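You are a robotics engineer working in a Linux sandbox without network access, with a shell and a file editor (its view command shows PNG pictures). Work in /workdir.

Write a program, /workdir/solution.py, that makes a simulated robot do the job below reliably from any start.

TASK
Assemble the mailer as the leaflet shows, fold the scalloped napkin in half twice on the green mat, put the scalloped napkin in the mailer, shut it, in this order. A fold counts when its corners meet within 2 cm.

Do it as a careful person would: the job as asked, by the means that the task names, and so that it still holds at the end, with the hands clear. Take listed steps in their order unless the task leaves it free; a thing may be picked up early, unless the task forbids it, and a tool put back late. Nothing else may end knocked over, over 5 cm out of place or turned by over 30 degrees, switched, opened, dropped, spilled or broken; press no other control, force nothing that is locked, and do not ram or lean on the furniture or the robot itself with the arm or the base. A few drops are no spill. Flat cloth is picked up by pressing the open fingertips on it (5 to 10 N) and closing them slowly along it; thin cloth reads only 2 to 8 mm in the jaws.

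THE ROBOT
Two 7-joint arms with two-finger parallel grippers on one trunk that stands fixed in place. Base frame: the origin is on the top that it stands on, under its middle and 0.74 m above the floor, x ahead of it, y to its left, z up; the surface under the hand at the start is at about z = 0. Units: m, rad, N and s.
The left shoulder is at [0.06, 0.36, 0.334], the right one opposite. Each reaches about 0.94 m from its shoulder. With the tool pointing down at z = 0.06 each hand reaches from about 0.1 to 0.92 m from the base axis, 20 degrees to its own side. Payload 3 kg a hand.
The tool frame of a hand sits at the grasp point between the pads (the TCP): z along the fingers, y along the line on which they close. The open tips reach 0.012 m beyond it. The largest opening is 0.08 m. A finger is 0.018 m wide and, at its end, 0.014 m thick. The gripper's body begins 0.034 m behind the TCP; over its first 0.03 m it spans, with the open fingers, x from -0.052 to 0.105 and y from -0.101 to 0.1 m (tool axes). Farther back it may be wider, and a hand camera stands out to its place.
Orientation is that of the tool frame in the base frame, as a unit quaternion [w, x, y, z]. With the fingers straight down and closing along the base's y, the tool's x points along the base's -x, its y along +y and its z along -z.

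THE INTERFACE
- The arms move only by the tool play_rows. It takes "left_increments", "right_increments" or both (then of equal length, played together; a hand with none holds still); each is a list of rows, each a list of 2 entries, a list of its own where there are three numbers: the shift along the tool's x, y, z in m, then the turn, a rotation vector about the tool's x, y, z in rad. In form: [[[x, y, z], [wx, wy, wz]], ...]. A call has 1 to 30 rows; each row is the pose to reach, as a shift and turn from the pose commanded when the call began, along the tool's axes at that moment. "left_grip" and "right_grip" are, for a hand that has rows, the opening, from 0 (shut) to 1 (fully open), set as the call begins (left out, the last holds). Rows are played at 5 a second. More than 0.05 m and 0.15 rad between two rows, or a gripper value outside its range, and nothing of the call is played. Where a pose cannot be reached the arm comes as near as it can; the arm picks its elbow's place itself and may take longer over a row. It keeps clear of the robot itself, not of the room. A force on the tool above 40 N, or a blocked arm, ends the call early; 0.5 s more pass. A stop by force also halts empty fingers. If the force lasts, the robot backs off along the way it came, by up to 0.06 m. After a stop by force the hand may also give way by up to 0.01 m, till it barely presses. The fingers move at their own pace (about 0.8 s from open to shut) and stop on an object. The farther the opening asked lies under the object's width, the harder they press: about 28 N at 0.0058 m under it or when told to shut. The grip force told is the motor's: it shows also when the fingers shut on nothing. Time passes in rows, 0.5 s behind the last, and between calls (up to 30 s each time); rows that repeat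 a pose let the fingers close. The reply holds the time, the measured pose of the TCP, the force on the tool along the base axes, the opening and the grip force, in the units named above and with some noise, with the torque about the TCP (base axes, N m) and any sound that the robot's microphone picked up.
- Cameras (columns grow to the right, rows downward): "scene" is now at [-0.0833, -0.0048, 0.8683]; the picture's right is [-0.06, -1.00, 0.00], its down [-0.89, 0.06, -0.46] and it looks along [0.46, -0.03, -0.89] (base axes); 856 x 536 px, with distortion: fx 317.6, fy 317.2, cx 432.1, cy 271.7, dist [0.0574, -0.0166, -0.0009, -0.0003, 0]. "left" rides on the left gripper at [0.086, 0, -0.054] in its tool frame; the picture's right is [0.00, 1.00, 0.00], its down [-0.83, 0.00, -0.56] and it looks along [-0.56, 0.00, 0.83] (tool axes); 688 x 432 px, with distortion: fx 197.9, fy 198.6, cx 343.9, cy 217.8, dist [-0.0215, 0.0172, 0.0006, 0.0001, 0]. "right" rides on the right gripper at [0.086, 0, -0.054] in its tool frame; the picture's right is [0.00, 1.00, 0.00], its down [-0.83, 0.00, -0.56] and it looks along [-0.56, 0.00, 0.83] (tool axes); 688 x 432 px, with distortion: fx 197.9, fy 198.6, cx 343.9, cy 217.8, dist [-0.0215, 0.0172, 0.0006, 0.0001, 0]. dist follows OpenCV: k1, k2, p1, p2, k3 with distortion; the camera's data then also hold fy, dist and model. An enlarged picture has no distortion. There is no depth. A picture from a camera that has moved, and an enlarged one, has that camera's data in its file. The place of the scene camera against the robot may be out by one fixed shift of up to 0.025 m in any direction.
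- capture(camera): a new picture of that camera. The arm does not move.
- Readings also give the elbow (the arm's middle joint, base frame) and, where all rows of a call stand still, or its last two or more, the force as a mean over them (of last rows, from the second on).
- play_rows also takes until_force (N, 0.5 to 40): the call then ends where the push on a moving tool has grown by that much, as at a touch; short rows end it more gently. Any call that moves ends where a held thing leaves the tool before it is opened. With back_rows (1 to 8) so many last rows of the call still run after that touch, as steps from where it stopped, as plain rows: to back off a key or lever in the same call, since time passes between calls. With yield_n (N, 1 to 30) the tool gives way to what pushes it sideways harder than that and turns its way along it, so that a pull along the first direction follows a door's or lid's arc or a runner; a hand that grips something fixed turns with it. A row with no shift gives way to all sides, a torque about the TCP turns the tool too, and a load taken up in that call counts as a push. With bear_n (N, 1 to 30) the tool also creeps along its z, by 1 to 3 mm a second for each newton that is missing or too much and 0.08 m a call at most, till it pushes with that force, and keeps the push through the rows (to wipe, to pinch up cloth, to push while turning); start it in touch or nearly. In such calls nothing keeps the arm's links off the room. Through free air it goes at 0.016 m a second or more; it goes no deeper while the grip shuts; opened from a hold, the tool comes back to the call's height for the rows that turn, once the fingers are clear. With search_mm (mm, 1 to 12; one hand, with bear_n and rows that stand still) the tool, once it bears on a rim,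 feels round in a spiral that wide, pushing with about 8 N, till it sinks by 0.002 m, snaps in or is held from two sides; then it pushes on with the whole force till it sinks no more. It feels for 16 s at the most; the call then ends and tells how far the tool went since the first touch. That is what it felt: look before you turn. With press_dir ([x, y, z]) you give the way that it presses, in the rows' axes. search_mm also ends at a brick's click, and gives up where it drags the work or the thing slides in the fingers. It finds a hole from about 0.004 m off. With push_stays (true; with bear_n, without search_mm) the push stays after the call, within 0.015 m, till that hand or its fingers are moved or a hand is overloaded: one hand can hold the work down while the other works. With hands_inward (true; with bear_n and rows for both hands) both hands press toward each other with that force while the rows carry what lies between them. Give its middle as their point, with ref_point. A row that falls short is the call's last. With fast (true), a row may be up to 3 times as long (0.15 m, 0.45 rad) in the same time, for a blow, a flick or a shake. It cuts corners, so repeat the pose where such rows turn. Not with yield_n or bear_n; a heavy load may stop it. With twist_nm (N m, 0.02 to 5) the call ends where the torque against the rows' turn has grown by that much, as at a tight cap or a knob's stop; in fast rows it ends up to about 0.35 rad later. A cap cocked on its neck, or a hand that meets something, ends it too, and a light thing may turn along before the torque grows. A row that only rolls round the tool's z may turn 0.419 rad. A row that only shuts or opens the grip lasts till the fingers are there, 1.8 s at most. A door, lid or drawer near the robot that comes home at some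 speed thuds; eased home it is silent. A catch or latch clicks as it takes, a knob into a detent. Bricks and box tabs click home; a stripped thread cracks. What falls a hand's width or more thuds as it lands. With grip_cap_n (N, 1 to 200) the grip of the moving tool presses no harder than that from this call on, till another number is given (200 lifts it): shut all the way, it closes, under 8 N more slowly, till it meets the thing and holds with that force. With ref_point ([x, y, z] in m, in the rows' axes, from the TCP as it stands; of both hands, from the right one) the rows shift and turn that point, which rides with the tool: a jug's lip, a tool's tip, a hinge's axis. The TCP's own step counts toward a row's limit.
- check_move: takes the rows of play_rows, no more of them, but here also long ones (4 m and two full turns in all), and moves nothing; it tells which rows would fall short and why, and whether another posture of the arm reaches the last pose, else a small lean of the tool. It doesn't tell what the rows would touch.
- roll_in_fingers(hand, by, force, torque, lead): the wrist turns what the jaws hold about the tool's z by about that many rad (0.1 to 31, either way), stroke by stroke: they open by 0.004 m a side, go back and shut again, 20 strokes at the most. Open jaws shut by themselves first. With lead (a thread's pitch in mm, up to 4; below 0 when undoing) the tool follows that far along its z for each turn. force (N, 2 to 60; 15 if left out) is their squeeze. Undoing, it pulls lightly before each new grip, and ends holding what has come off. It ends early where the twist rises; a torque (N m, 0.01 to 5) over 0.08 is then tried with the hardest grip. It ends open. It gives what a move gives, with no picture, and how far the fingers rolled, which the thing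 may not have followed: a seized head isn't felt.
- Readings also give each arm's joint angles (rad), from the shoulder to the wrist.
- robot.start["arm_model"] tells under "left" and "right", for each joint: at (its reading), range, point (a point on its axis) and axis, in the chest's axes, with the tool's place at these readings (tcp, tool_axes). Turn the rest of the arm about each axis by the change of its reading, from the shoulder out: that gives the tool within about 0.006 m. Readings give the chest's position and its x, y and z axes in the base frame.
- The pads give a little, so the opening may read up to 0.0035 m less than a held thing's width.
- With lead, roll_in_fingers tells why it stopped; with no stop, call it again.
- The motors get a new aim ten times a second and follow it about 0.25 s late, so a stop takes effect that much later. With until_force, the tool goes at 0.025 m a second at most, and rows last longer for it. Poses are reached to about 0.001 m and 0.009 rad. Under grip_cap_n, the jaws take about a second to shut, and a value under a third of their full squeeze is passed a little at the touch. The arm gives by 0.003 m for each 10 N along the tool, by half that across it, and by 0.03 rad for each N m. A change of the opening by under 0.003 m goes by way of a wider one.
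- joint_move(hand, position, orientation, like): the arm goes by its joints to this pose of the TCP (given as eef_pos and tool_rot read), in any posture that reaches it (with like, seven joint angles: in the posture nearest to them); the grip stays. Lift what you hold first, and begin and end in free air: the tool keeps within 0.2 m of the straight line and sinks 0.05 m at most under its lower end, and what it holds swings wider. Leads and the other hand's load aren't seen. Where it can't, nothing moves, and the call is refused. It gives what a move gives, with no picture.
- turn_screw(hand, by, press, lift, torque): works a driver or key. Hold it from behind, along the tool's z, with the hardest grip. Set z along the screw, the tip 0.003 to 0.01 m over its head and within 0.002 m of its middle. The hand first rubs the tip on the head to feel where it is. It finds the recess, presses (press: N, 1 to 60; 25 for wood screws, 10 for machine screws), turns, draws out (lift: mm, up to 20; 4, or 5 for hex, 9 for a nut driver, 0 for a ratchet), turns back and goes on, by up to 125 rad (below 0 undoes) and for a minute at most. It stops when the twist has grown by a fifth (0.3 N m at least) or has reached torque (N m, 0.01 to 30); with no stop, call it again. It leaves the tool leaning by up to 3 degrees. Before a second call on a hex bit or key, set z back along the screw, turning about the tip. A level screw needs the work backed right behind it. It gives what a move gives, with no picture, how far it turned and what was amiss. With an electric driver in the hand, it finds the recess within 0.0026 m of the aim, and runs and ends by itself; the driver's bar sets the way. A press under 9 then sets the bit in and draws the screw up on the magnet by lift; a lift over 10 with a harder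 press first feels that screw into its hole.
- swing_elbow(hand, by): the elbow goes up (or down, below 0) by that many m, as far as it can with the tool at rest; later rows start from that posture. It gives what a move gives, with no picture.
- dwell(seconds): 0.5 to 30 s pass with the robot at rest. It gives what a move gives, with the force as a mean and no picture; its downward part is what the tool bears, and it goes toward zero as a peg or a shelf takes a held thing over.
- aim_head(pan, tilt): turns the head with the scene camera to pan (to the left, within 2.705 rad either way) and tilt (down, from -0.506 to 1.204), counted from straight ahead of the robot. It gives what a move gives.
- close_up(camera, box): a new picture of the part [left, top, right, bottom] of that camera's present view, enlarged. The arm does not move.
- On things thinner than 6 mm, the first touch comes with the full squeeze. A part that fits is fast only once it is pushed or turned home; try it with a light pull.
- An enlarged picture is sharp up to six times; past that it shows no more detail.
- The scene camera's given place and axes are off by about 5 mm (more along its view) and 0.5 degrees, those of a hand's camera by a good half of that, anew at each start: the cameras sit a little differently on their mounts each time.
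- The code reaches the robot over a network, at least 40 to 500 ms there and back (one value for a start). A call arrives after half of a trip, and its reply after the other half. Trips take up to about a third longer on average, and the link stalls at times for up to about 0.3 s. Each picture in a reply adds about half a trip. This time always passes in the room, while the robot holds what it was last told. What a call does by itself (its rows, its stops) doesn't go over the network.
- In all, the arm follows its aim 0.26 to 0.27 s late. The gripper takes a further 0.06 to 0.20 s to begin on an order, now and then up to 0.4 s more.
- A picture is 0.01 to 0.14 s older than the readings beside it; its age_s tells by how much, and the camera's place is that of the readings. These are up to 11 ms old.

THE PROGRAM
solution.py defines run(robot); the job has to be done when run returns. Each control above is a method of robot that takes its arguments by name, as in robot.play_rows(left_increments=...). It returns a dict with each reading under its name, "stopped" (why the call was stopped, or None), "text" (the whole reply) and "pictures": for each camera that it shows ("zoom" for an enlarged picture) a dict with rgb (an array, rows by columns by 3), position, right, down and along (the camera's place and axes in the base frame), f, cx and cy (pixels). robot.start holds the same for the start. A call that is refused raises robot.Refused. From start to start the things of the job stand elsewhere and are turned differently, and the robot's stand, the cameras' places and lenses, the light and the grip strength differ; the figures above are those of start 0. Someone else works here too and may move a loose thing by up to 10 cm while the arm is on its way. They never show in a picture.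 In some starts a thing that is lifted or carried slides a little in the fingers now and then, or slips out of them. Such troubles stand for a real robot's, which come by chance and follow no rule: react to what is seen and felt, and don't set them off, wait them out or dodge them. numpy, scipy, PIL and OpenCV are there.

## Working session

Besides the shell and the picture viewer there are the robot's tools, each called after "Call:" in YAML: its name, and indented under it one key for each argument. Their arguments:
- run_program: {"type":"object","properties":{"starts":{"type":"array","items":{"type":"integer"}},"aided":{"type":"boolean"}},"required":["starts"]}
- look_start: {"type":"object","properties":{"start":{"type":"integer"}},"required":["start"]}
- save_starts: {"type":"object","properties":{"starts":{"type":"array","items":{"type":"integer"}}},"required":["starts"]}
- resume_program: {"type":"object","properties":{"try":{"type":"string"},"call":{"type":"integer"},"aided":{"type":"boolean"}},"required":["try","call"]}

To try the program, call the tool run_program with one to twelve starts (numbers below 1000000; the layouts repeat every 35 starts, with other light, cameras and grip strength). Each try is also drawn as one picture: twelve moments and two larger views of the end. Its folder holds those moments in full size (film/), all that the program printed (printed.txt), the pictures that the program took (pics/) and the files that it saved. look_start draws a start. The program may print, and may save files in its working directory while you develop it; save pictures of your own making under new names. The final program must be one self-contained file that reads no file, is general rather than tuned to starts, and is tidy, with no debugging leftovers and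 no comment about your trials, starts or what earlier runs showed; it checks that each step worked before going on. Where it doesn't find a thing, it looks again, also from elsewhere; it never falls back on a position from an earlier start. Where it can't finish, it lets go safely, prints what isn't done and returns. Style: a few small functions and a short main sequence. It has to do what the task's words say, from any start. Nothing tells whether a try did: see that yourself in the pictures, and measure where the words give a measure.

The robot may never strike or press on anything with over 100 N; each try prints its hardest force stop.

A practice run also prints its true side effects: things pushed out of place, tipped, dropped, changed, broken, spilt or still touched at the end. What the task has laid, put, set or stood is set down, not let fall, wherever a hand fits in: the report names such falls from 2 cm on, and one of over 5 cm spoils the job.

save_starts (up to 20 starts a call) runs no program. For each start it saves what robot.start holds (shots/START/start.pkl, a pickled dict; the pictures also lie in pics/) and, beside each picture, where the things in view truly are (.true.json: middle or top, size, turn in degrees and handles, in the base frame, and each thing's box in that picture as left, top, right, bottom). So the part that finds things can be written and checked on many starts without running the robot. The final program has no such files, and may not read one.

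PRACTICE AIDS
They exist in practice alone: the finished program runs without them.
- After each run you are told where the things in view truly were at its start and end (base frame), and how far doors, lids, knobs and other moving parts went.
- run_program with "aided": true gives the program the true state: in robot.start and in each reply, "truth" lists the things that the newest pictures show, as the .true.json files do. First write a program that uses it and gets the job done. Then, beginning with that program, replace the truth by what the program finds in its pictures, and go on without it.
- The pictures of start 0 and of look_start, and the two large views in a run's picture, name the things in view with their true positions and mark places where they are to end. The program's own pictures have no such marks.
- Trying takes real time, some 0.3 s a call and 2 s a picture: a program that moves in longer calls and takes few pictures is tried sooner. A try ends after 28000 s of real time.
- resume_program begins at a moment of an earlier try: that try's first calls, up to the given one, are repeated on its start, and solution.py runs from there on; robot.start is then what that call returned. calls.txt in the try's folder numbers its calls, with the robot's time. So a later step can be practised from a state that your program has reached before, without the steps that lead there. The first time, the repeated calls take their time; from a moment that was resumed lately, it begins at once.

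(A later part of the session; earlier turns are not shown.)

```bash
cd /workdir && cat src/card.py src/box.py
```

```text
# ---------------------------------------------------------------- the mailer
# Mailer frame: origin on the table under the middle of the base, x to its right, y to its lid.

WALL_Y = 0.0865       # front and back creases
WALL = 0.0475         # height of the front wall
LID_REACH = 0.2575    # from the back crease to the edge of the tuck


def both_halves(half):
    return half + [(-x, y) for x, y in half[::-1]]


def card_panels():
    """Panel name: parent, a point of its crease, the way it runs from there, flat outline."""
    panels = {
        'base': (None, (0, 0), (1, 0), both_halves([(.098, -.0865), (.098, .0865)])),
        'front': ('base', (0, -.0865), (0, -1), both_halves([(.095, -.0865), (.095, -.134), (.0105, -.134),
                                                            (.0074, -.1266), (.001, -.1235)])[::-1]),
        'back': ('base', (0, .0865), (0, 1), both_halves([(.095, .0865), (.095, .1346)])),
        'lid': ('back', (0, .1346), (0, 1), both_halves([(.087, .1346), (.087, .3043)])),
        'tuck': ('lid', (0, .3043), (0, 1), both_halves([(.082, .3043), (.082, .322), (.079, .333),
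                                                        (.071, .341), (.06, .344)]))}
    ear = [(.095, .0885), (.173, .0895), (.177, .094), (.177, .116), (.152, .128), (.095, .132)]
    sided = {
        'front ear': ('front', .095, [(x, -y) for x, y in ear]),
        'back ear': ('back', .095, ear),
        'outer': ('base', .098, [(.098, -.0865), (.1463, -.0865), (.1463, .0865), (.098, .0865)]),
        'top': ('outer', .1463, [(.1463, -.083), (.153, -.083), (.153, .083), (.1463, .083)]),
        'inner': ('top', .153, [(.153, -.083), (.1985, -.0805), (.1985, -.062), (.2015, -.06), (.2015, -.032),
                                (.1985, -.03), (.1985, .03), (.2015, .032), (.2015, .06), (.1985, .062),
                                (.1985, .0805), (.153, .083)]),
        'wing': ('lid', .087, [(.087, .135), (.096, .139), (.1085, .157), (.1197, .185), (.1255, .208),
                               (.1255, .283), (.087, .296)])}
    for side in (1, -1):
        for name, (parent, crease, outline) in sided.items():
            panels[name, side] = (parent if parent in panels else (parent, side), (side * crease, 0), (side, 0),
                                  [(side * x, y) for x, y in outline])
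    return panels


PANELS = card_panels()


def panel_poses(box, folds):
    """Where each panel has been taken from its flat place, with the creases at the angles `folds`."""
    poses = {None: box}
    for name, (parent, crease, way, _) in PANELS.items():
        poses[name] = poses[parent] @ spin((way[1], -way[0], 0), folds.get(name, 0), (*crease, CARD / 2))
    return poses


def card_points(box, folds, above=-1.):
    """Points spread over the card, leaving out those lower than `above`."""
    points = []
    for name, pose in panel_poses(box, folds).items():
        if name:
            rim = np.array(PANELS[name][3])
            rim = np.concatenate([np.linspace(a, b, int(np.linalg.norm(b - a) / 0.03) + 1, endpoint=False)
                                  for a, b in zip(rim, np.roll(rim, -1, 0))])
            spread = np.concatenate([rim, (rim[::2] + rim.mean(0)) / 2, [rim.mean(0)]])
            points.append(apply(pose, np.c_[spread, np.full(len(spread), CARD / 2)]))
    points = np.concatenate(points)
    points = points[points[:, 2] > above]
    return points[np.unique(np.round(points / 0.012), axis=0, return_index=True)[1]]


# ---------------------------------------------------------------- assembling the mailer

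SQUARE = 82          # a fold counts as square from this angle on


def sweep(start, end, step=6):
    return np.linspace(start, end, int(abs(end - start) / step) + 2)


def hold_down(rig, hand, touching, newtons=14, opening=0.08):
    travel(rig, hand, shift(z=0.015) @ touching, opening)
    rig.press(hand, touching, newtons)


def hold_side(rig, hand, side, lean=0):
    """Press on a flat side wall; a hand that leans out has its camera outside."""
    touching = tool((0.185, -0.005, CARD), 0 if lean else 180, lean, 0, (HALF, 0, 0))
    hold_down(rig, hand, rig.box @ mirror(touching, side))


def let_up(rig, hand, height=0.06):
    rig.go(hand, shift(z=0.008) @ rig.aim[hand], speed=0.03)
    rig.go(hand, shift(z=height) @ rig.aim[hand])


def take_front_wall(rig, hand='left', side=-1):
    """Grip the front wall upright near its end on `side`, leaning out of the other hand's way."""
    def at(y, z):
        return shift(y=y) @ spin(ACROSS, 5, (0, -WALL_Y, 0)) @ mirror(tool((0.066, -WALL_Y, z), 0, 15, 0), side)
    if rig.holder == (hand, side):
        return
    early, low = -0.01 * (rig.folds['front'] < 70), 0.032 if rig.packed else 0.018
    travel(rig, hand, rig.box @ at(early, 0.065), grip=0.08 if early else 0.03)
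    rig.go(hand, rig.box @ at(early, 0.011 if early else low), speed=0.08)
    if early:
        rig.go(hand, rig.box @ at(0, 0.011), grip=0.06, speed=0.02)
        rig.go(hand, rig.aim[hand], grip=0.03, rest=1)
        rig.go(hand, rig.box @ at(0, low + 0.002), grip=0, speed=0.01)
        rig.go(hand, rig.box @ at(0, low), speed=0.01)
    rig.grasp(hand, 'the front wall')
    rig.holder, rig.held, rig.folds['front'] = (hand, side), at(0, low), 85


def hold_front_wall(rig, hand, side, newtons=10):
    take_front_wall(rig, hand, side)
    rig.go(hand, shift(z=-0.0004 * newtons) @ rig.box @ rig.held, speed=0.01)


def end_hold(rig):
    """Note that the front wall is held no more: it springs back unless a side wall keeps it up."""
    if rig.holder:
        rig.holder, rig.folds['front'] = None, 86 if rig.clicked else 52


def let_go(rig):
    if rig.holder:
        hand = rig.holder[0]
        rig.go(hand, rig.box @ rig.held, speed=0.02)
        end_hold(rig)
        release(rig, hand, 0.03 if rig.clicked else 0.08)


def release(rig, hand, opening=0.08, back=0.05):
    rig.set_grip(hand, opening)
    rig.go(hand, rig.aim[hand] @ shift(z=-back), speed=0.1)


def slide_box(rig, path):
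    rig.go(rig.holder[0], *[place @ rig.held for place in [rig.box] + path], speed=0.08, rate=0.5, rest=1)
    rig.box = path[-1]


def edge_grips():
    """Pairs of hand poses in which the flat blank is clamped between the shut fingers, by opposite edges."""
    pairs = [[(x, y, 0), (-x, y, 180)] for x, y in ((.1255, .245), (.177, .105), (.177, -.105), (.1985, 0))]
    pairs += [[(x, .13, 90), (x, -.13, 270)] for x in (.137, -.137)]
    return [{hand: tool((x, y, 0.001), out + 90 - 90 * sign, point=(-sign * HALF, 0, 0))
             for hand, (x, y, out), sign in zip(HANDS, pair[::order], signs)}
            for pair in pairs for order in (1, -1) for signs in ((1, 1), (1, -1), (-1, 1), (-1, -1))]


def carry_blank(rig, grip, path):
    outward = (grip['left'] - grip['right'])[:3, 3]
    outward /= np.linalg.norm(outward)

    def hands(places, out, z=0.):
        return {hand: [place @ shift(*side * out * outward + z * UP) @ grip[hand] for place in places]
                for hand, side in zip(HANDS, (1, -1))}
    for hand, (pose,) in hands([rig.box], 0.01, 0.02).items():
        travel(rig, hand, pose, grip=0)
    rig.move(hands([rig.box], 0.01, 0.003), speed=0.05, rest=2)
    for hand in HANDS:
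        rig.settle(hand)
    rig.move(hands([rig.box], 0.01), speed=0.02)
    for out in np.arange(0, -0.0035, -0.0006):
        rig.move(hands([rig.box], out), speed=0.015, rest=2)
        if (rig.force('left') - rig.force('right')) @ rig.box[:3, :3] @ outward > 5:
            break
    rig.move(hands([rig.box] + path, out), speed=0.05, rate=0.2, rest=1)
    rig.box = path[-1]
    rig.move(hands([rig.box], 0.008), speed=0.02)
    rig.move(hands([rig.box], 0.008, 0.05))


def edge_pose(first, second, lean=0., overlap=0.):
    """Open fingers at a flap's edge (frame: y into the flap); each is given as (advance, height)."""
    (y1, z1), (y2, z2) = first, second
    span = 0.08 + THICK
    return (shift(0, (y1 + y2) / 2, (z1 + z2) / 2 + 0.07 * abs(z1 - z2))
            @ spin(UP, np.degrees((y1 - y2) / span))
            @ spin((0, -1, 0), np.degrees((z1 - z2) / span))
            @ tool((0, 0, 0), -90, lean, -90, (-HALF, 0, -overlap)))


def walk_edge_up(rig, hand, edge, push=6, low=0.0014, high=0.015):
    """Get the edge of a flat flap onto the faces of the fingers; returns the edge frame as felt.

    One finger lifts the edge by friction, the other stays low and takes it over.
    """
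    start = edge @ edge_pose((-0.004, low), (-0.008, low))
    travel(rig, hand, shift(z=0.02) @ start, grip=0.08)
    rig.go(hand, shift(z=0.003) @ start, speed=0.05, rest=2)
    rig.settle(hand)
    rig.go(hand, start, speed=0.02)
    edge, inward = edge @ shift(y=-0.004), edge[:3, 1]
    leaning = [((0, z), (0, z), lean, (z - 0.002 - 2 * HALF * sin(lean)) / cos(lean))
               for lean, z in zip((8, 16, 24, 32), np.linspace(high, 0.018, 4))]
    for steps, rest in (([((0, low), (-0.004, low))], 8),
                        ([((0, high), (-0.004, low)), ((0, high), (0, low)), ((-0.004, high), (0, low))], 1),
                        ([((-0.004, 0.002), (0, 0.002)), ((0, 0.002), (0, 0.002))] + leaning, 1)):
        poses = [edge @ edge_pose(*step) for step in steps]
        rig.go(hand, *poses, speed=0.006, rate=0.2 if len(steps) > 3 else 0.08, rest=rest, bear_n=push,
               press_dir=(rig.aim[hand][:3, :3].T @ inward).tolist())
        edge = edge @ shift(y=(rig.aim[hand] - poses[-1])[:3, 3] @ inward)
    return edge


def raise_front_wall(rig):
    hold_down(rig, 'right', rig.box @ tool((0, 0.04, CARD + 0.0533 * sin(5.5)), 180, 5.5, 90), 18)
    edge = walk_edge_up(rig, 'left', rig.box @ flat(0, -WALL_Y - WALL, 0))
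    arc = [(WALL * (1 - cos(t)) + 0.003, 0.012 + WALL * sin(t)) for t in (10, 18, 26, 35, 50, 70, 90)]
    rig.go('left', *[edge @ edge_pose(p, p, 35, 0.007) for p in arc], speed=0.02, rate=0.3, rest=2)
    rig.go('left', shift(*-0.045 * edge[:3, 1]) @ rig.aim['left'], speed=0.04)
    rig.folds['front'] = 48
    let_up(rig, 'right')


def lid_arc(box, start, end):
    """Poses of a hand behind the lid that take it from one slope to another."""
    poses = []
    for slope in sweep(start, end):
        r = LID_REACH - np.interp(slope, (15, 30, 60, 112, 135, 155), (0.004, 0.01, 0.02, 0.03, 0.11, 0.14))
        lean = np.interp(slope, (15, 45, 100, 130, 155), (5, 12, 20, 20, 15))
        poses.append(box @ tool((0, WALL_Y + r * cos(slope), r * sin(slope)), 90, lean, 90, (-HALF, 0, 0)))
    return poses


def raise_back_wall(rig, x=0.07, lean=12, angle=58):
    """Break the back crease by swinging the base up round it."""
    def swung(start, end):
        return [rig.box @ shift(0, 2 * WALL_Y - 0.171 * cos(t) - 0.002 * (1 - sin(t)), 0.171 * sin(t)) @ rig.held
                for t in sweep(start, end)]
    take_front_wall(rig)
    hold_down(rig, 'right', rig.box @ tool((x, 0.11, CARD), 90, lean, 90, (HALF, 0, 0)), 15, 0)
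    rig.go('left', *swung(0, angle), speed=0.08, rest=1)
    rig.call('dwell', seconds=3)
    rig.go('left', *swung(angle, 34), speed=0.1)
    rig.go('right', shift(z=0.008) @ rig.aim['right'], speed=0.03)
    rig.go('right', rig.box @ shift(0.03, 0.03, 0.12) @ np.linalg.inv(rig.box) @ rig.aim['right'])
    rig.go('left', *swung(34, 0), speed=0.1, rest=1, folding={'back': 26})


def crease_back_wall(rig, hand, side, lean, angle=145):
    hold_side(rig, other(hand), side, lean)
    start = rig.folds['back'] - 11
    travel(rig, hand, lid_arc(rig.box, start, start)[0], grip=0.05)
    rig.go(hand, *lid_arc(rig.box, start, angle), speed=0.12, rest=1, folding={'back': angle})
    rig.call('dwell', seconds=4)
    rig.go(hand, *lid_arc(rig.box, angle, 65), speed=0.12, rest=1, folding={'back': 78, 'lid': 8})
    let_up(rig, other(hand))


def fold_ear(rig, hand, side, end):
    """Fold an ear of the front (`end` -1) or back (1) wall far enough that it stays square."""
    name = 'back ear' if end > 0 else 'front ear'
    wall = panel_poses(np.eye(4), rig.folds)[name.split()[0]]

    def pusher(t, clear=0.):
        ear = wall @ spin((0, -1, 0), t, (0.095, 0, CARD / 2))
        normal = -ear[:3, 2]
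        if end > 0:
            pose, along = tool((0, 0, 0), np.interp(t, (10, 110, 150), (0, -75, -95)), 12, -65), 0.068
        else:
            pose, along = tool((0, 0, 0), 0, 10, 40), 0.05
        corners = [pose[:3, :3] @ (x, y * (THICK + 0.25 * z), -z) for x in (-HALF, HALF) for y in (-1, 1)
                   for z in (0, 0.018)]
        stand_off = CARD / 2 + clear - min(corner @ normal for corner in corners)
        up = np.interp(t, (0, 30), (0.027 if end > 0 else 0.018, 0.018))
        at = apply(ear, (0.095 + np.interp(t, (0, 140), (along, 0.043)), end * (WALL_Y + up), CARD / 2))
        return rig.box @ mirror(shift(*at + stand_off * normal) @ pose, side)
    first, last = rig.folds[name, side], 161 if end > 0 else 157
    start = pusher(first - 3, 0.008)
    travel(rig, hand, shift(*0.025 * side * (end > 0) * rig.box[:3, 0]) @ start, grip=0)
    rig.go(hand, start, *[pusher(t) for t in sweep(first, last, 10)], speed=0.06, rest=1, folding={(name, side): 90})
    rig.call('dwell', seconds=3)
    rig.go(hand, *[pusher(t) for t in sweep(last, 80, 10)], speed=0.08)
    rig.go(hand, shift(*0.02 * side * (end > 0) * rig.box[:3, 0] + 0.05 * UP) @ rig.aim[hand])


def fold_ears(rig, hand, side):
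    hold_front_wall(rig, other(hand), -side)
    for end, name in ((-1, 'front ear'), (1, 'back ear')):
        if rig.folds[name, side] < SQUARE:
            fold_ear(rig, hand, side, end)


def close_side(rig, hand, side):
    """Stand a side wall up, roll its inner wall over the ears and pinch the tabs home."""
    def pusher(x, z, lean, across):
        """The point of the finger ends that lies `across` from the hand's middle, inward, is at (x, z)."""
        return rig.box @ mirror(tool((x, -0.046, z), -90, lean, 0, (0, across, 0)), side)

    def on_arc(t, opening=0.):
        r = np.interp(t, (7, 40), (0.087, 0.083))
        return pusher(0.098 + r * cos(t), CARD / 2 + r * sin(t), 20, opening / 2 + THICK)

    def on_inner_wall(bend, along):
        x = 0.098 - 0.0067 * sin(bend / 2) - along * sin(bend) + CARD / 2 * cos(bend)
        z = 0.0498 + 0.0067 * cos(bend / 2) + along * cos(bend) + CARD / 2 * sin(bend)
        return pusher(x, z, 20, wide / 2 + THICK)
    holder, wide = other(hand), 0.05
    hold_front_wall(rig, holder, -side)
    held, pressing = rig.box @ rig.held, rig.aim[holder]
    far = 0.098 if rig.folds['outer', -side] > 45 else 0.2
    roll = spin(rig.box[:3, 1], -side * np.degrees(0.048 / (0.2 + far)), apply(rig.box, (-side * far, 0, 0)))
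    travel(rig, hand, shift(*0.035 * side * rig.box[:3, 0] + 0.004 * UP) @ on_arc(7), grip=0)
    rig.go(holder, held, roll @ held, speed=0.04, rate=0.15, rest=1)
    rig.go(hand, on_arc(7), speed=0.04, rest=1)
    rig.go(holder, held, pressing, speed=0.02, rate=0.1, rest=1)
    rig.go(hand, *[on_arc(t) for t in sweep(7, 52)], speed=0.04, rest=1)
    rig.folds.update({('outer', side): 51, ('top', side): 50, ('inner', side): 30})     # should it spring back
    rig.go(hand, *[on_arc(t, wide) for t in sweep(66, 88)], grip=wide, speed=0.04, rest=1)
    rig.go(hand, *[on_inner_wall(t, 0.026 + t / 7000) for t in sweep(10, 70, 10)], speed=0.03, rest=1)
    rig.go(hand, pusher(0.129, 0.042, 20, -wide / 2), speed=0.02, rest=2)     # lets the ears swing back
    rig.go(hand, pusher(0.099, 0.047, 18, 0), pusher(0.093, 0.04, 8, 0), pusher(0.085, 0.033, 0, 0), grip=0.036,
           speed=0.02)
    clicks = rig.clicks
    for z in (0.033, 0.03, 0.018, 0.013, 0.03, 0.016, 0.02, 0.013):
        rig.go(hand, pusher(0.088, z, 0, 0), pusher(0.0935, z, 0, 0), speed=0.025)
        rig.set_grip(hand, 0, rest=3)
        if 0.006 < rig.width(hand) < 0.0115:
            click_home(rig, hand, clicks)
        rig.go(hand, pusher(0.0935, z, 0, 0), grip=0.027, grip_cap_n=200, rest=2, speed=0.025)
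        if rig.clicks > clicks:
            rig.clicked.add(side)
            rig.folds.update({'back': 86, ('front ear', side): 90, ('back ear', side): 90,
                              ('outer', side): 89.5, ('top', side): 79, ('inner', side): 100})
            break
    rig.go(hand, pusher(0.0935, 0.075, 0, 0), speed=0.1)


def click_home(rig, hand, clicks):
    """With a side wall pinched lightly, draw its inner layer down till the tabs are heard."""
    rig.go(hand, rig.aim[hand], grip=0, grip_cap_n=12, rest=2)
    for _ in range(3):
        if rig.clicks > clicks or rig.force(hand)[2] > 28:
            break
        rig.go(hand, shift(z=-0.004) @ rig.aim[hand], speed=0.01, rest=1)


# ---------------------------------------------------------------- the lid
# Lid frame: origin on its hinge, z along it, y out of its top; its tilt is 0 upright and 90 shut.

LID = 0.1697


def lid_frame(tilt):
    return shift(0, 0.089, 0.0495) @ spin(ACROSS, tilt)


def lid_tilt(rig):
    return rig.folds['back'] + rig.folds['lid'] - 90


def fold_wing(rig, hand, side, lean=45, facing=0, angle=105):
    def gripping(t, back=0.):
        pose = spin(UP, -t, (0.087, 0, 0)) @ tool((0.104, 0, 0.132), facing, lean, 0) @ shift(z=-back)
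        return rig.box @ lid_frame(lid_tilt(rig)) @ mirror(pose, side)
    hold_front_wall(rig, other(hand), -side)
    travel(rig, hand, gripping(0, 0.045), grip=0.05)
    rig.go(hand, gripping(0), speed=0.08)
    rig.grasp(hand, 'a flap of the lid')
    rig.go(hand, *[gripping(t) for t in sweep(0, angle, 8)], rest=1, folding={('wing', side): angle})
    rig.call('dwell', seconds=3)
    rig.go(hand, *[gripping(t) for t in sweep(angle, 60, 8)], folding={('wing', side): 60})
    release(rig, hand, 0.03, 0.045)


def fold_tuck(rig, hand, side, lean=0, facing=0, angle=100):
    def gripping(t, back=0.):
        pose = spin(ACROSS, t, (0, 0, LID)) @ tool((0.03, 0, LID + 0.011), facing, lean, 0) @ shift(z=-back)
        return rig.box @ lid_frame(lid_tilt(rig)) @ mirror(pose, side)
    hold_front_wall(rig, other(hand), -side)
    travel(rig, hand, gripping(0, 0.045), grip=0.06)
    rig.go(hand, gripping(0), speed=0.08)
    rig.grasp(hand, 'a flap of the lid')
    rig.go(hand, *[gripping(t) for t in sweep(0, angle, 8)], rest=1, folding={'tuck': angle})
    rig.call('dwell', seconds=3)
    rig.go(hand, *[gripping(t) for t in sweep(angle, 58, 8)], folding={'tuck': 58})
    release(rig, hand, 0.03, 0.045)


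def lower_lid(rig, pitch=55, lean=45, end=78, stay=63):
    """Clamp the wings in with both hands and bring the lid down till the side walls hold them."""
    def clamps(tilt, out=0., sink=0.):
        pose = (shift(0.085 + out, -0.002, 0.135 - sink) @ spin(UP, -6) @ spin(ACROSS, -pitch)
                @ tool((0, 0, 0), 0, lean, 0, (-HALF, 0, 0)))
        return {hand: rig.box @ lid_frame(tilt) @ mirror(pose, side) for hand, side in zip(HANDS, (-1, 1))}

    def both(stages, **options):
        rig.move({hand: [stage[hand] for stage in stages] for hand in HANDS}, **options)
    start = lid_tilt(rig)
    for hand in HANDS:
        travel(rig, hand, clamps(start, 0.04)[hand], grip=0)
    both([clamps(start, 0.02), clamps(start)], speed=0.02, rest=1, folding={('wing', 1): 90, ('wing', -1): 90})
    both([clamps(t, 0, np.interp(t - start, (0, 5, 50), (0, 0.002, 0.001))) for t in sweep(start, end, 4)],
         speed=0.05, rest=1, folding={'lid': end + 4})
    rig.call('dwell', seconds=5)
    both([clamps(t) for t in sweep(end, stay, 4)], speed=0.05, rest=1, folding={'lid': stay})
    both([clamps(stay, 0.015)], speed=0.02)
    both([clamps(stay, 0.04), clamps(20, 0.04)], speed=0.12)


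def tuck_in(rig, hand, side, stop_lean=30, stop_nod=18, lean=21):
    """With the other hand as a stop behind the mailer, curl the tuck in behind the front wall and press the lid shut."""
    def curling(tilt, out=0.):
        pose = tool((0.012, -0.166 - out, -0.018), 180, 32, -90, (0, -0.02, 0), lean)
        return rig.box @ lid_frame(tilt) @ mirror(spin(ACROSS, -90) @ pose, side)

    def on_lid(z):
        return rig.box @ mirror(tool((0.005, -0.07, z), 180, 0, 0, (HALF, 0.0266, 0), lean), side)
    stop = rig.box @ mirror(tool((0.02, 0.092, 0.029), 90, stop_lean, 0, (-HALF, 0, 0), stop_nod), side)
    travel(rig, other(hand), shift(*0.012 * rig.box[:3, 1]) @ stop, grip=0.04)
    rig.go(other(hand), stop, speed=0.03)
    tilt = np.clip(lid_tilt(rig) + 6, 68, 75)
    travel(rig, hand, curling(50, 0.022), grip=0.04)
    rig.go(hand, *[curling(t, 0.022) for t in sweep(50, tilt)], speed=0.05, rest=1, folding={'lid': tilt + 4})
    for out in (0, -0.003, -0.006, -0.009):
        rig.go(hand, curling(tilt - 1, out + 0.003), curling(tilt, out), speed=0.03, rest=1, folding={'tuck': 102})
        rig.go(hand, *[curling(t, out) for t in sweep(tilt, 80, 3)], speed=0.02, rest=1, folding={'lid': 84})
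        if rig.force(hand)[2] < 10:     # more means that the tuck stands on the front wall
            break
    else:
        rig.go(hand, curling(60, out), curling(55, 0.022), speed=0.03, folding={'lid': 60, 'tuck': 60})
        raise Failed('the tuck would not go in')
    rig.go(hand, curling(80, 0.015), on_lid(0.11), speed=0.05)
    rig.go(hand, on_lid(0.06), speed=0.04)
    rig.press(hand, on_lid(0.0511), 8)
    rig.call('dwell', seconds=4)
    let_up(rig, hand)
    rig.go(other(hand), shift(*0.015 * rig.box[:3, 1]) @ stop, speed=0.05)
    rig.folds.update(lid=90, tuck=90)
```

```bash
cd /workdir && cat src/main.py dev/aid.py dev/c2.py dev/f.sh
```

```text
# ---------------------------------------------------------------- the job

ATTEMPTS = 3


def approach(rig, step):
    """Bring the first hand of `step` over its place and look; tells whether the mailer is still where it was."""
    trial = Rehearsal(rig)
    step(trial)
    if trial.holder and trial.holder == rig.holder:
        return True
    if rig.holder:
        let_go(rig)
    hand, balls = swept(rig, step)
    stand_clear(rig, other(hand), balls)
    before, first = rig.box, trial.moments[0][1]
    travel(rig, hand, before @ shift(z=max(0., 0.14 - first[2, 3])) @ first)
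    look(rig)
    return np.dot(gap(before, rig.box), (1, 0.15)) < 0.025


def move_box(rig, grip, path):
    def sliding(rig):
        take_front_wall(rig, *grip)
        slide_box(rig, [rig.box @ place for place in relative])
    relative = [np.linalg.inv(rig.box) @ place for place in path]
    if approach(rig, sliding):
        stand_clear(rig, other(grip[0]), np.concatenate([swept(rig, sliding)[1]] + [
            as_balls(card_points(place, rig.folds, 0.06)) for place in path[2::3]]))
        take_front_wall(rig, *grip)
        slide_box(rig, path)
        look(rig)


def make_room(rig, ways, yaws):
    """Slide the mailer to where one of the `ways` of doing a step has room, and return that way."""
    for _ in range(4):
        way, grip, path = best_place(rig, ways, yaws)
        if not grip or rig.folds['lid'] >= 45:
            break
        move_box(rig, grip, path)
    return way


def place_blank(rig, ways, yaws):
    """The same for the flat blank, which takes both hands."""
    def spare_at(place):
        off = abs(wrap(heading(place[:, 0]) - np.mean(yaws))) - np.ptp(yaws) / 2
        return step_gap(rig, ways[0], place[None])[0] - 0.0025 * max(0, off)
    places = np.array([[flat(x, rig.mat[1] - y, yaw) for x in np.arange(0.3, 0.5, 0.03)
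                        for y in np.arange(0.32, 0.48, 0.03)] for yaw in yaws])
    spare = np.array([step_gap(rig, ways[0], some) for some in places])
    enough = spare.max() / 2 - 0.002
    for _ in range(6):
        here = spare_at(rig.box)
        if here > enough:
            break
        worth = spare - (spare < enough) - 0.1 * np.linalg.norm(places[..., :2, 3] - rig.box[:2, 3], axis=2)
        goals = [some[np.argmax(value)] for some, value in zip(places, worth) if value.max() > -0.5]
        grip, path = best_carry(rig, goals + [max(places[spare > enough], key=lambda place: place[0, 3])])
        log('== blank', np.round([here, enough, spare_at(path[-1]), rig.spare], 3), path[-1][:2, 3] - (0, rig.mat[1]), round(heading(path[-1][:, 0]) % 360))  # dev
        if here > 0 and spare_at(path[-1]) < here + 0.005:
            break
        if approach(rig, lambda rig: carry_blank(rig, grip, [rig.box])):
            carry_blank(rig, grip, path)
            look(rig)
    return ways[0]


def achieve(rig, what, done, step, yaws, *variants):
    """Do `step` until `done` is seen to hold."""
    ways = [lambda rig, variant=variant: step(rig, *variant) for variant in variants]
    tries = 0
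    while not done(rig.folds):
        tries += 1
        if tries > ATTEMPTS:
            raise Failed(what)
        try:
            place = make_room if rig.folds['front'] > 30 else place_blank
            way = place(rig, ways, range(yaws[0], yaws[1] + 1, 10))
            if approach(rig, way):
                way(rig)
            else:
                tries -= 0.7
        except Failed as trouble:
            print('%s: %s' % (what, trouble))
            back_off(rig)
        look(rig)


def back_off(rig):
    """Open the hands where they are and lift them."""
    end_hold(rig)
    rig.move({hand: [shift(z=0.003) @ rig.aim[hand]] for hand in HANDS}, grip=dict.fromkeys(HANDS, 0.04), rest=4)
    rig.move({hand: [shift(z=max(0., 0.14 - rig.aim[hand][2, 3])) @ rig.aim[hand]] for hand in HANDS}, speed=0.08)


def assemble(rig):
    achieve(rig, 'raise the front wall', lambda f: f['front'] > 35, raise_front_wall, (180, 220), ())
    achieve(rig, 'raise the back wall', lambda f: f['back'] > 16, raise_back_wall, (180, 240), ())
    achieve(rig, 'stand the back wall up', lambda f: f['back'] > 66, crease_back_wall, (150, 230),
            *[('right', side, lean) for side in (1, -1) for lean in (1, 18)])
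    for hand, side, yaws in (('right', 1, (220, 290)), ('left', -1, (270, 320))):
        achieve(rig, 'fold the ears in', lambda f: min(f['front ear', side], f['back ear', side]) >= SQUARE,
                fold_ears, yaws, (hand, side))
    for hand, side in (('left', -1), ('right', 1)):
        achieve(rig, 'close the side walls', lambda f: side in rig.clicked and f['outer', side] > 75,
                close_side, (240, 310), (hand, side))
    for side, yaws in ((1, (270, 310)), (-1, (120, 170))):
        achieve(rig, 'fold the wings', lambda f: f['wing', side] > 30, fold_wing, yaws,
                ('right', side, 45), ('right', side, 38))
    achieve(rig, 'fold the tuck', lambda f: f['tuck'] > 45, fold_tuck, (120, 300),
            *[('right', side, 15, 180) for side in (1, -1)])


def shut_lid(rig, pitch, lean):
    if not 45 <= rig.folds['lid'] <= 74:
        lower_lid(rig, pitch, lean)
        look(rig)
    if rig.folds['lid'] >= 45:
        tuck_in(rig, 'left', 1)


def rest(rig, hands=HANDS):
    """Hands away from the mat and the mailer."""
    for hand in hands:
        across = (-0.5, -0.3, -0.1, 0.1) if hand == 'left' else (-0.1, 0.1)
        over_mat = [(*rig.mat + (x, y), z, 0.12) for x in (-0.1, 0, 0.1) for y in across for z in (0, 0.2)]
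        stand_clear(rig, hand, np.concatenate([as_balls(card_points(rig.box, rig.folds)), over_mat]))


def survey(rig):
    """Find the mat and the blank, and learn the cameras' errors by looking at the blank from several sides."""
    pan, tilt = rig.now['head pan, tilt']
    for turn in (0.25, -0.25, None):
        first = View(rig, 'scene', rig.overview)
        middle, cover = densest(first, first.card > 0.5, 0.3)
        if see_table(rig, first) and cover > 0.15:
            break
        if turn is None:
            raise Failed('the mat and the mailer are not to be seen')
        rig.call('aim_head', pan=pan + turn, tilt=tilt)
        rig.overview = rig.call('capture', camera='scene')['pictures']['scene']
    rig.box = search_place([first], flat(*middle, 0), rig.folds, 0.15, 180)
    rig.go('left', shift(-0.04, 0, 0.05) @ rig.aim['left'])
    for hand, sides in (('right', ((260, 240, 280), (110, 130, 90))), ('left', ((200, 180, 220), (50, 70, 30)))):
        target = apply(rig.box, (0, 0.03, 0))
        stand_clear(rig, other(hand), np.array([(*target[:2], z, 0.2) for z in (0.1, 0.3, 0.5)]))
        for facings in sides:
            go_to_view(rig, hand, target, facings)
            if not rig.skew.any():
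                align_scene(rig, first, take_view(rig, hand))
            look(rig, elsewhere=False)
            see_table(rig, first)


def fold_napkin(rig):
    """Fold the napkin till it is seen to lie in four."""
    hand, side = HANDS[int(rig.mat[1] < 0.2)], None
    for _ in range(8):
        rest(rig, [other(hand)])
        napkin = look_at_napkin(rig, hand)
        side = side or napkin.size.mean()
        folds = np.round(np.log2(side / napkin.size))
        if napkin.spread[:2 - int(folds[1] > 0)].max() > 0.03 or (abs(napkin.size - side / 2 ** folds) > 0.04).any():
            raise Failed('the corners of the napkin do not meet')
        if folds[1]:
            return
        try:
            (fold_over if folds[0] else fold_by_ridge)(rig, hand, napkin)
        except Failed as trouble:
            print('folding the napkin: %s' % trouble)
            back_off(rig)
    raise Failed('the napkin would not be folded')


def pack(rig):
    """Take the folded napkin into the mailer."""
    rest(rig, ['left'])
    for _ in range(5):
        napkin = look_at_napkin(rig, 'right')
        if napkin.spread.max() > 0.035:
            break
        try:
            lay_in_box(rig, pick_napkin(rig, napkin))
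        except Failed as trouble:
            print('packing the napkin: %s' % trouble)
            back_off(rig)
            continue
        rig.packed = napkin_inside(rig)
        if rig.packed:
            return look(rig)
    raise Failed('the napkin could not be put in the mailer')


def clear_mat(rig):
    """Slide the mailer away from the mat, to where the napkin can be laid in it."""
    rig.keep_off = 0.11
    make_room(rig, [lay_in_box], range(230, 301, 10))
    rig.keep_off = 0.
    let_go(rig)


def shut(rig):
    achieve(rig, 'shut the lid', lambda f: f['lid'] > 84, shut_lid, (260, 290), (62, 45), (68, 45), (66, 52))
    rest(rig)
    look(rig, ['lid', 'tuck'], elsewhere=False)
    if rig.folds['lid'] < 84 or rig.folds['tuck'] < 65:
        raise Failed('the lid is not tucked in')


# ---------------------------------------------------------------- dev aids
import pickle,sys,time
np.set_printoptions(precision=3,suppress=True,linewidth=200)
MOCK=None
NAME={'front':'front wall','back':'back wall','lid':'lid','tuck':'tuck flap'}
for _s,_n in((1,'right'),(-1,'left')):
    for _k,_v in(('front ear','front ear'),('back ear','back ear'),('outer','outer wall'),('top','wall top'),('inner','inner wall'),('wing','lid wing')): NAME[_k,_s]=_n+' '+_v
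def short(k): return k[0].upper() if isinstance(k,str) else 'rl'[k[1]<0]+k[0][0]
def log(*a): print(*a) if MOCK else open('log.txt','a').write(' '.join(map(str,a))+'\n')
def caller():
    f=sys._getframe(2)
    while f.f_code.co_name in('send','move','go','set_grip','press','call','grasp','swing_to','travel','jog','_c'): f=f.f_back
    return '%s:%d'%(f.f_code.co_name,f.f_lineno-f.f_code.co_firstlineno)
class Dev(Rig):
    spare=None; errs=False
    def __init__(s,robot):
        s.T={}; s.n=0; s.looks=0; s.shown={}; s.stops=[]; s.note(robot.start); Rig.__init__(s,robot); s.cams=dict(robot.start.get('pictures') or {})
        s.shots=[]
    def note(s,r):
        for t in r.get('truth') or []: s.T[t['name']]=dict(t,n=s.n)
    def call(s,name,**k):
        s.n+=1; r=Rig.call(s,name,**k); s.note(r); s.cams.update(r.get('pictures') or {})
        if MOCK: return r
        extra=[l for l in r.get('text','').split('\n') if l and not l.startswith(('clock','left_','right_','chest','head','stops so far','picture','left joints','right joints'))]
        if r.get('stopped'): s.stops.append('#%d %s'%(s.n,caller()))
        if name not in('capture','close_up'):
            b=[s.arms[h].balls(posture(s,h)) for h in HANDS]; g=apart(b[0][:,8:],b[1][:,:19])[0]; g=min(g,apart(b[0][:,8:19],b[1][:,19:])[0])
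            if g<.025: extra.insert(0,'gap%.0f'%(1000*g))
            if s.errs:
              for h in HANDS:
                rows=k.get(h+'_increments'); want=apply(s.aim[h],rows[-1][0]) if rows else vec(*k['position']) if k.get('hand')==h else None
                if want is not None: extra.insert(0,'e'+h[0]+str(np.round(1000*(s.pose(h)[:3,3]-want),1).tolist()).replace(' ',''))
            log('#%d %.0fs'%(s.n,s.now['clock']),caller(),s.changes(),*['%s%s w%.1f'%(h[0].upper(),str(np.round(s.force(h)).astype(int).tolist()).replace(' ',''),1000*s.width(h)) for h in HANDS if np.linalg.norm(s.force(h))>1.5 or h+'_grip' in k],' | '.join(extra)[:150])
        return r
    def changes(s):
        m=s.T.get('mailer'); out=''
        if m:
            cur={'M':(*np.round(np.array(m['centre'])*1000).astype(int).tolist(),int(m['yaw'])%360,m.get('tilt'))}
            cur.update({short(k):int(round(s.T['mailer '+v]['now'])) for k,v in NAME.items() if 'mailer '+v in s.T})
            for k,v in cur.items():
                if (s.shown.get(k)!=v if k=='M' else abs(s.shown.get(k,0)-v)>1): out+=' %s=%s'%(k,str(v).replace(' ','')); s.shown[k]=v
        return out
    def snap(s,c='scene'): return s.call('capture',camera=c)['pictures'][c]
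    def zoom(s,points,c='scene'):
        cam=s.cams.get(c) or s.snap(c)
        P=np.array(points)-cam['position']; z=P@cam['along']; x,y=P@cam['right']/z,P@cam['down']/z; g=1+.05*(x*x+y*y); u=np.c_[cam['cx']+cam['f']*x*g,cam['cy']+cam['f']*y*g]
        H,W=cam['rgb'].shape[:2]
        return s.call('close_up',camera=c,box=[int(x) for x in np.clip(np.r_[u.min(0)-22,u.max(0)+22],0,(W,H,W,H))])['pictures']['zoom']
    def true_state(s,since=-1):
        folds={k:s.T['mailer '+v]['now'] for k,v in NAME.items() if s.T.get('mailer '+v,{'n':-2})['n']>=since}
        m=s.T['mailer']; box=flat(*m['centre'][:2],m['yaw']); P=panel_poses(np.eye(4),{**s.folds,**folds}); A=[(0,0)]; B=[m['centre'][:2]]
        for k in folds:
            t=s.T['mailer '+NAME[k]]; par,cr,way,_=PANELS[k]
            if t['n']>=m['n'] and (par=='base' or k in(('top',1),('top',-1),('inner',1),('inner',-1),'lid','tuck') and abs(t['pivot'][2]-.002)<.0011): A.append(cr); B.append(t['pivot'][:2])
        A,B=np.array(A,float),np.array(B); a,b=A-A.mean(0),B-B.mean(0)
        if len(A)>2:
            yaw=m['yaw']+np.clip(wrap(np.degrees(np.arctan2((a[:,0]*b[:,1]-a[:,1]*b[:,0]).sum(),(a*b).sum()))-m['yaw']),-.5,.5); box=flat(*m['centre'][:2],yaw)
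        return box,folds
    def setup(s):
        if 'green mat' not in s.T or 'mailer leaflet' not in s.T or 'mailer' not in s.T: s.snap()
        s.mat=vec(*s.T['green mat']['top'][:2]); l=s.T.get('mailer leaflet',{'centre':[s.mat[0]+.265,s.mat[1]-.02]})['centre']; s.leaflet=(l[0]-.097,l[1]-.215)
        s.box,f=s.true_state(); s.folds.update(f)
        if MOCK:
            def extra(m,w,h,b):
                P=as_balls(card_points(s.box,s.folds,.06))
                if len(P) and not w.startswith(('slide_box','crease_back','raise_back')): m.log(w,h[0]+' card',apart(b[:13],P)+.01)
            MOCK.extra=extra
RESCUE=True; LONG=False
_take_view=take_view
def take_view(rig,camera,points=None):
    if MOCK: return
    v=_take_view(rig,camera,points); p=dict(rig.cams['zoom' if points is not None else camera]); p['rgb']=cv2.imencode('.jpg',p['rgb'],[1,96])[1]
    rig.shots.append((camera,p,{k:x for k,x in rig.now.items() if k not in('pictures','truth')})); return v
_sight=sight
def sight(rig,views,creases):
    rig.last=s=_sight(rig,views,creases); return s
_look=look
def look(rig,creases=(),elsewhere=True):
    if isinstance(rig,Rehearsal): return
    if MOCK: MOCK.t+=1.8; return
    n=rig.n+1; rig.shots=[]; rig.looks+=1; t=time.process_time()
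    before=dict(guess=(rig.box,dict(rig.folds)),seen=dict(rig.seen),skew=rig.skew.copy(),sure=rig.sure,clicked=set(rig.clicked),holder=rig.holder,mat=rig.mat,step=rig.step,where=sys._getframe(1).f_code.co_name,n=n,arm={k:rig.robot.start[k] for k in START0})
    try: _look(rig,creases,elsewhere); err=None
    except Failed as e: err=e
    box,folds=rig.true_state(n); pickle.dump(dict(before,shots=rig.shots,truth=(box,folds),T=rig.T),open('look%03d.pkl'%rig.looks,'wb'))
    e=np.linalg.inv(box)@rig.box; s=rig.last; far=np.hypot(*e[:2,3])
    bad={short(k):(round(v),round(rig.folds[k])) for k,v in folds.items() if abs(rig.folds[k]-v)>(9 if k[0] not in('top','inner') else 30)}
    log('   look %d pics %d err %.1f,%.1f,%.1f share %.2f doubt %.1f moved %.0f cpu %.1f'%(rig.looks,len(rig.shots),*1000*e[:2,3],heading(e[:,0]),s.share,1000*s.doubt,1000*gap(before['guess'][0],box)[0],time.process_time()-t),str(bad or '').replace(' ','').replace("'",''),err or '',rig.changes())
    if RESCUE and rig.looks>4 and (err or far>.008 or any(abs(a-b)>20 for a,b in bad.values())):
        print('RESCUE%d'%rig.looks,end=' '); rig.box=box; rig.folds.update(folds); rig.seen=dict(rig.folds)
    elif err: raise err
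def corners(rig,tag):
    if MOCK: return
    if rig.T['scalloped napkin']['n']<rig.n-1: rig.snap()
    C=np.array(rig.T['scalloped napkin']['own_corners'])
    print('#%d'%rig.n,tag,str(np.round((C-[*rig.mat,0])*1000).astype(int).tolist()).replace(' ',''),'span %.0f'%(1000*np.linalg.norm(C[:,None]-C,axis=2).max()))
    return C
_look_at_napkin=look_at_napkin
def look_at_napkin(rig,hand):
    if MOCK:
        travel(rig,hand,tool((*rig.mat,.2),180)); rig.nl=k=getattr(rig,'nl',-1)+1; n=Napkin.__new__(Napkin); n.size=vec(*[(.245,.245),(.122,.245),(.125,.13)][min(k,2)]); n.spread=np.zeros(2); n.confirm=lambda v:0
        n.frame=flat(*rig.mat+((.118,-.123),(.098,-.12),(.1,-.135))[min(k,2)],0); n.middle=flat(*rig.mat,0); n.points=np.array([(-x,y) for x in np.arange(0,n.size[0],.005) for y in(0,n.size[1])]); return n
    rig.shots=[]
    try: n=_look_at_napkin(rig,hand)
    finally: pickle.dump(dict(shots=rig.shots,T=rig.T,skew=rig.skew,mat=rig.mat,middle=rig.mat,arm={k:rig.robot.start[k] for k in START0}),open('nap%03d.pkl'%rig.n,'wb'))
    C=np.array(rig.T['scalloped napkin']['own_corners'])[:,:2]; L=1000*(C-n.frame[:2,3])@n.frame[:2,:2]; f=lambda v:str(np.round(v).astype(int).tolist()).replace(' ','')
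    print('#%d size%s spread%s yaw%.0f'%(rig.n,f(1000*n.size),f(1000*n.spread),heading(n.frame[:,0])),f(L) if LONG or np.ptp(L,axis=0).max()<100 else '','span %.0f'%np.linalg.norm(L[:,None]-L,axis=2).max(),end=' '); return n
_napkin_inside=napkin_inside
def napkin_inside(rig):
    if MOCK: return True
    rig.shots=[]; ok=_napkin_inside(rig); pickle.dump(dict(shots=rig.shots,T=rig.T,skew=rig.skew,mat=rig.mat,box=rig.box,arm={k:rig.robot.start[k] for k in START0}),open('nap%03d.pkl'%rig.n,'wb')); return ok
_smooth=smooth
def smooth(rig,hand,spot):
    if not MOCK: rig.snap(hand); corners(rig,'R')
    _smooth(rig,hand,spot)
_gather=gather
def gather(rig,hand,*a):
    k=len(rig.stops); w=_gather(rig,hand,*a)
    if MOCK: rig.now[hand+'_gripper_width']=MOCK.w[hand]=.003; return .003
    print('%s%sw%.1f'%(hand[0],'!'*(len(rig.stops)-k),1000*w),end=' '); return w
_survey=survey
def survey(rig):
    if MOCK:
        rig.setup(); rig.go('left',shift(-.04,0,.05)@rig.aim['left']); t=apply(rig.box,(0,.03,0))
        for hand,sides in(('right',((260,240,280),(110,130,90))),('left',((200,180,220),(50,70,30)))):
            stand_clear(rig,other(hand),np.array([(*t[:2],z,.2) for z in(.1,.3,.5)]))
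            for facings in sides: go_to_view(rig,hand,t,facings)
        return
    _survey(rig); m=rig.T['green mat']['top']; l=rig.T['mailer leaflet']['centre']
    print('mat err',1000*(rig.mat-m[:2]),'leaflet',1000*(vec(*rig.leaflet)-(l[0]-.097,l[1]-.215)),'skew',1000*rig.skew[0,:3],'%.0fs'%rig.now['clock'])
_travel=travel
def travel(rig,hand,goal,grip=None):
    rig.spare=1; _travel(rig,hand,goal,grip)
    if not isinstance(rig,Rehearsal) and rig.spare<0.012: (print if MOCK else log)('     route spare %s %.3f'%(hand,rig.spare),sys._getframe(1).f_code.co_name,goal[:3,3])
_best_place=best_place
def best_place(rig,ways,yaws):
    way,grip,path=_best_place(rig,ways,yaws); (print if MOCK else log)('==',rig.step,way.__defaults__[0],np.array(rig.spare),grip,[(*np.round(t[:2,3]-[0,rig.mat[1]],2).tolist(),round(heading(t[:,0])%360)) for t in path[-1:]]); return way,grip,path
_achieve=achieve
def achieve(rig,what,done,step,yaws,*variants):
    rig.step=step.__name__; tries=[]
    def counted(r,*a):
        if not isinstance(r,Rehearsal): tries.append(r.n); log('-- %s%s at call %d'%(rig.step,a,r.n))
        return step(r,*a)
    try: _achieve(rig,what,done,counted,yaws,*variants)
    finally:
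        if not MOCK: print(rig.step[:12]+str(tries).replace(' ',''),end=' ')
    rig.step='pack'
def guarded(f):
    def g(robot):
        r=Dev(robot); r.step=''
        try: f(r)
        except Failed as e: print('\nFAILED',e)
        print('stops',*r.stops)
    return g
START0=('arm_model','chest position')
@guarded
def run(r):
    survey(r); assemble(r); print(); r.step='clear'; clear_mat(r); fold_napkin(r); pack(r); corners(r,'packed'); shut(r)
    if not MOCK: print(r.changes(),'%.0fs'%r.now['clock'])
#!/bin/bash
# f.sh run_start from to [width]
awk -v a=$2 -v b=$3 '/^#/{n=substr($1,2)+0} n>=a&&n<=b' /workdir/runs/${1%_*}_start${1#*_}/log.txt | sed 's/stopped\( in row \)\?\([0-9]*\) (\([a-z]*\) hand): the force on the tool passed its limit at \([0-9]*\) N.*/STOP r\2 \3 \4N/; s/close_side/cs/; s/; the commanded.*//; s/ cpu [0-9.]*//' | awk 'NF>3' | cut -c1-${4:-135}
```

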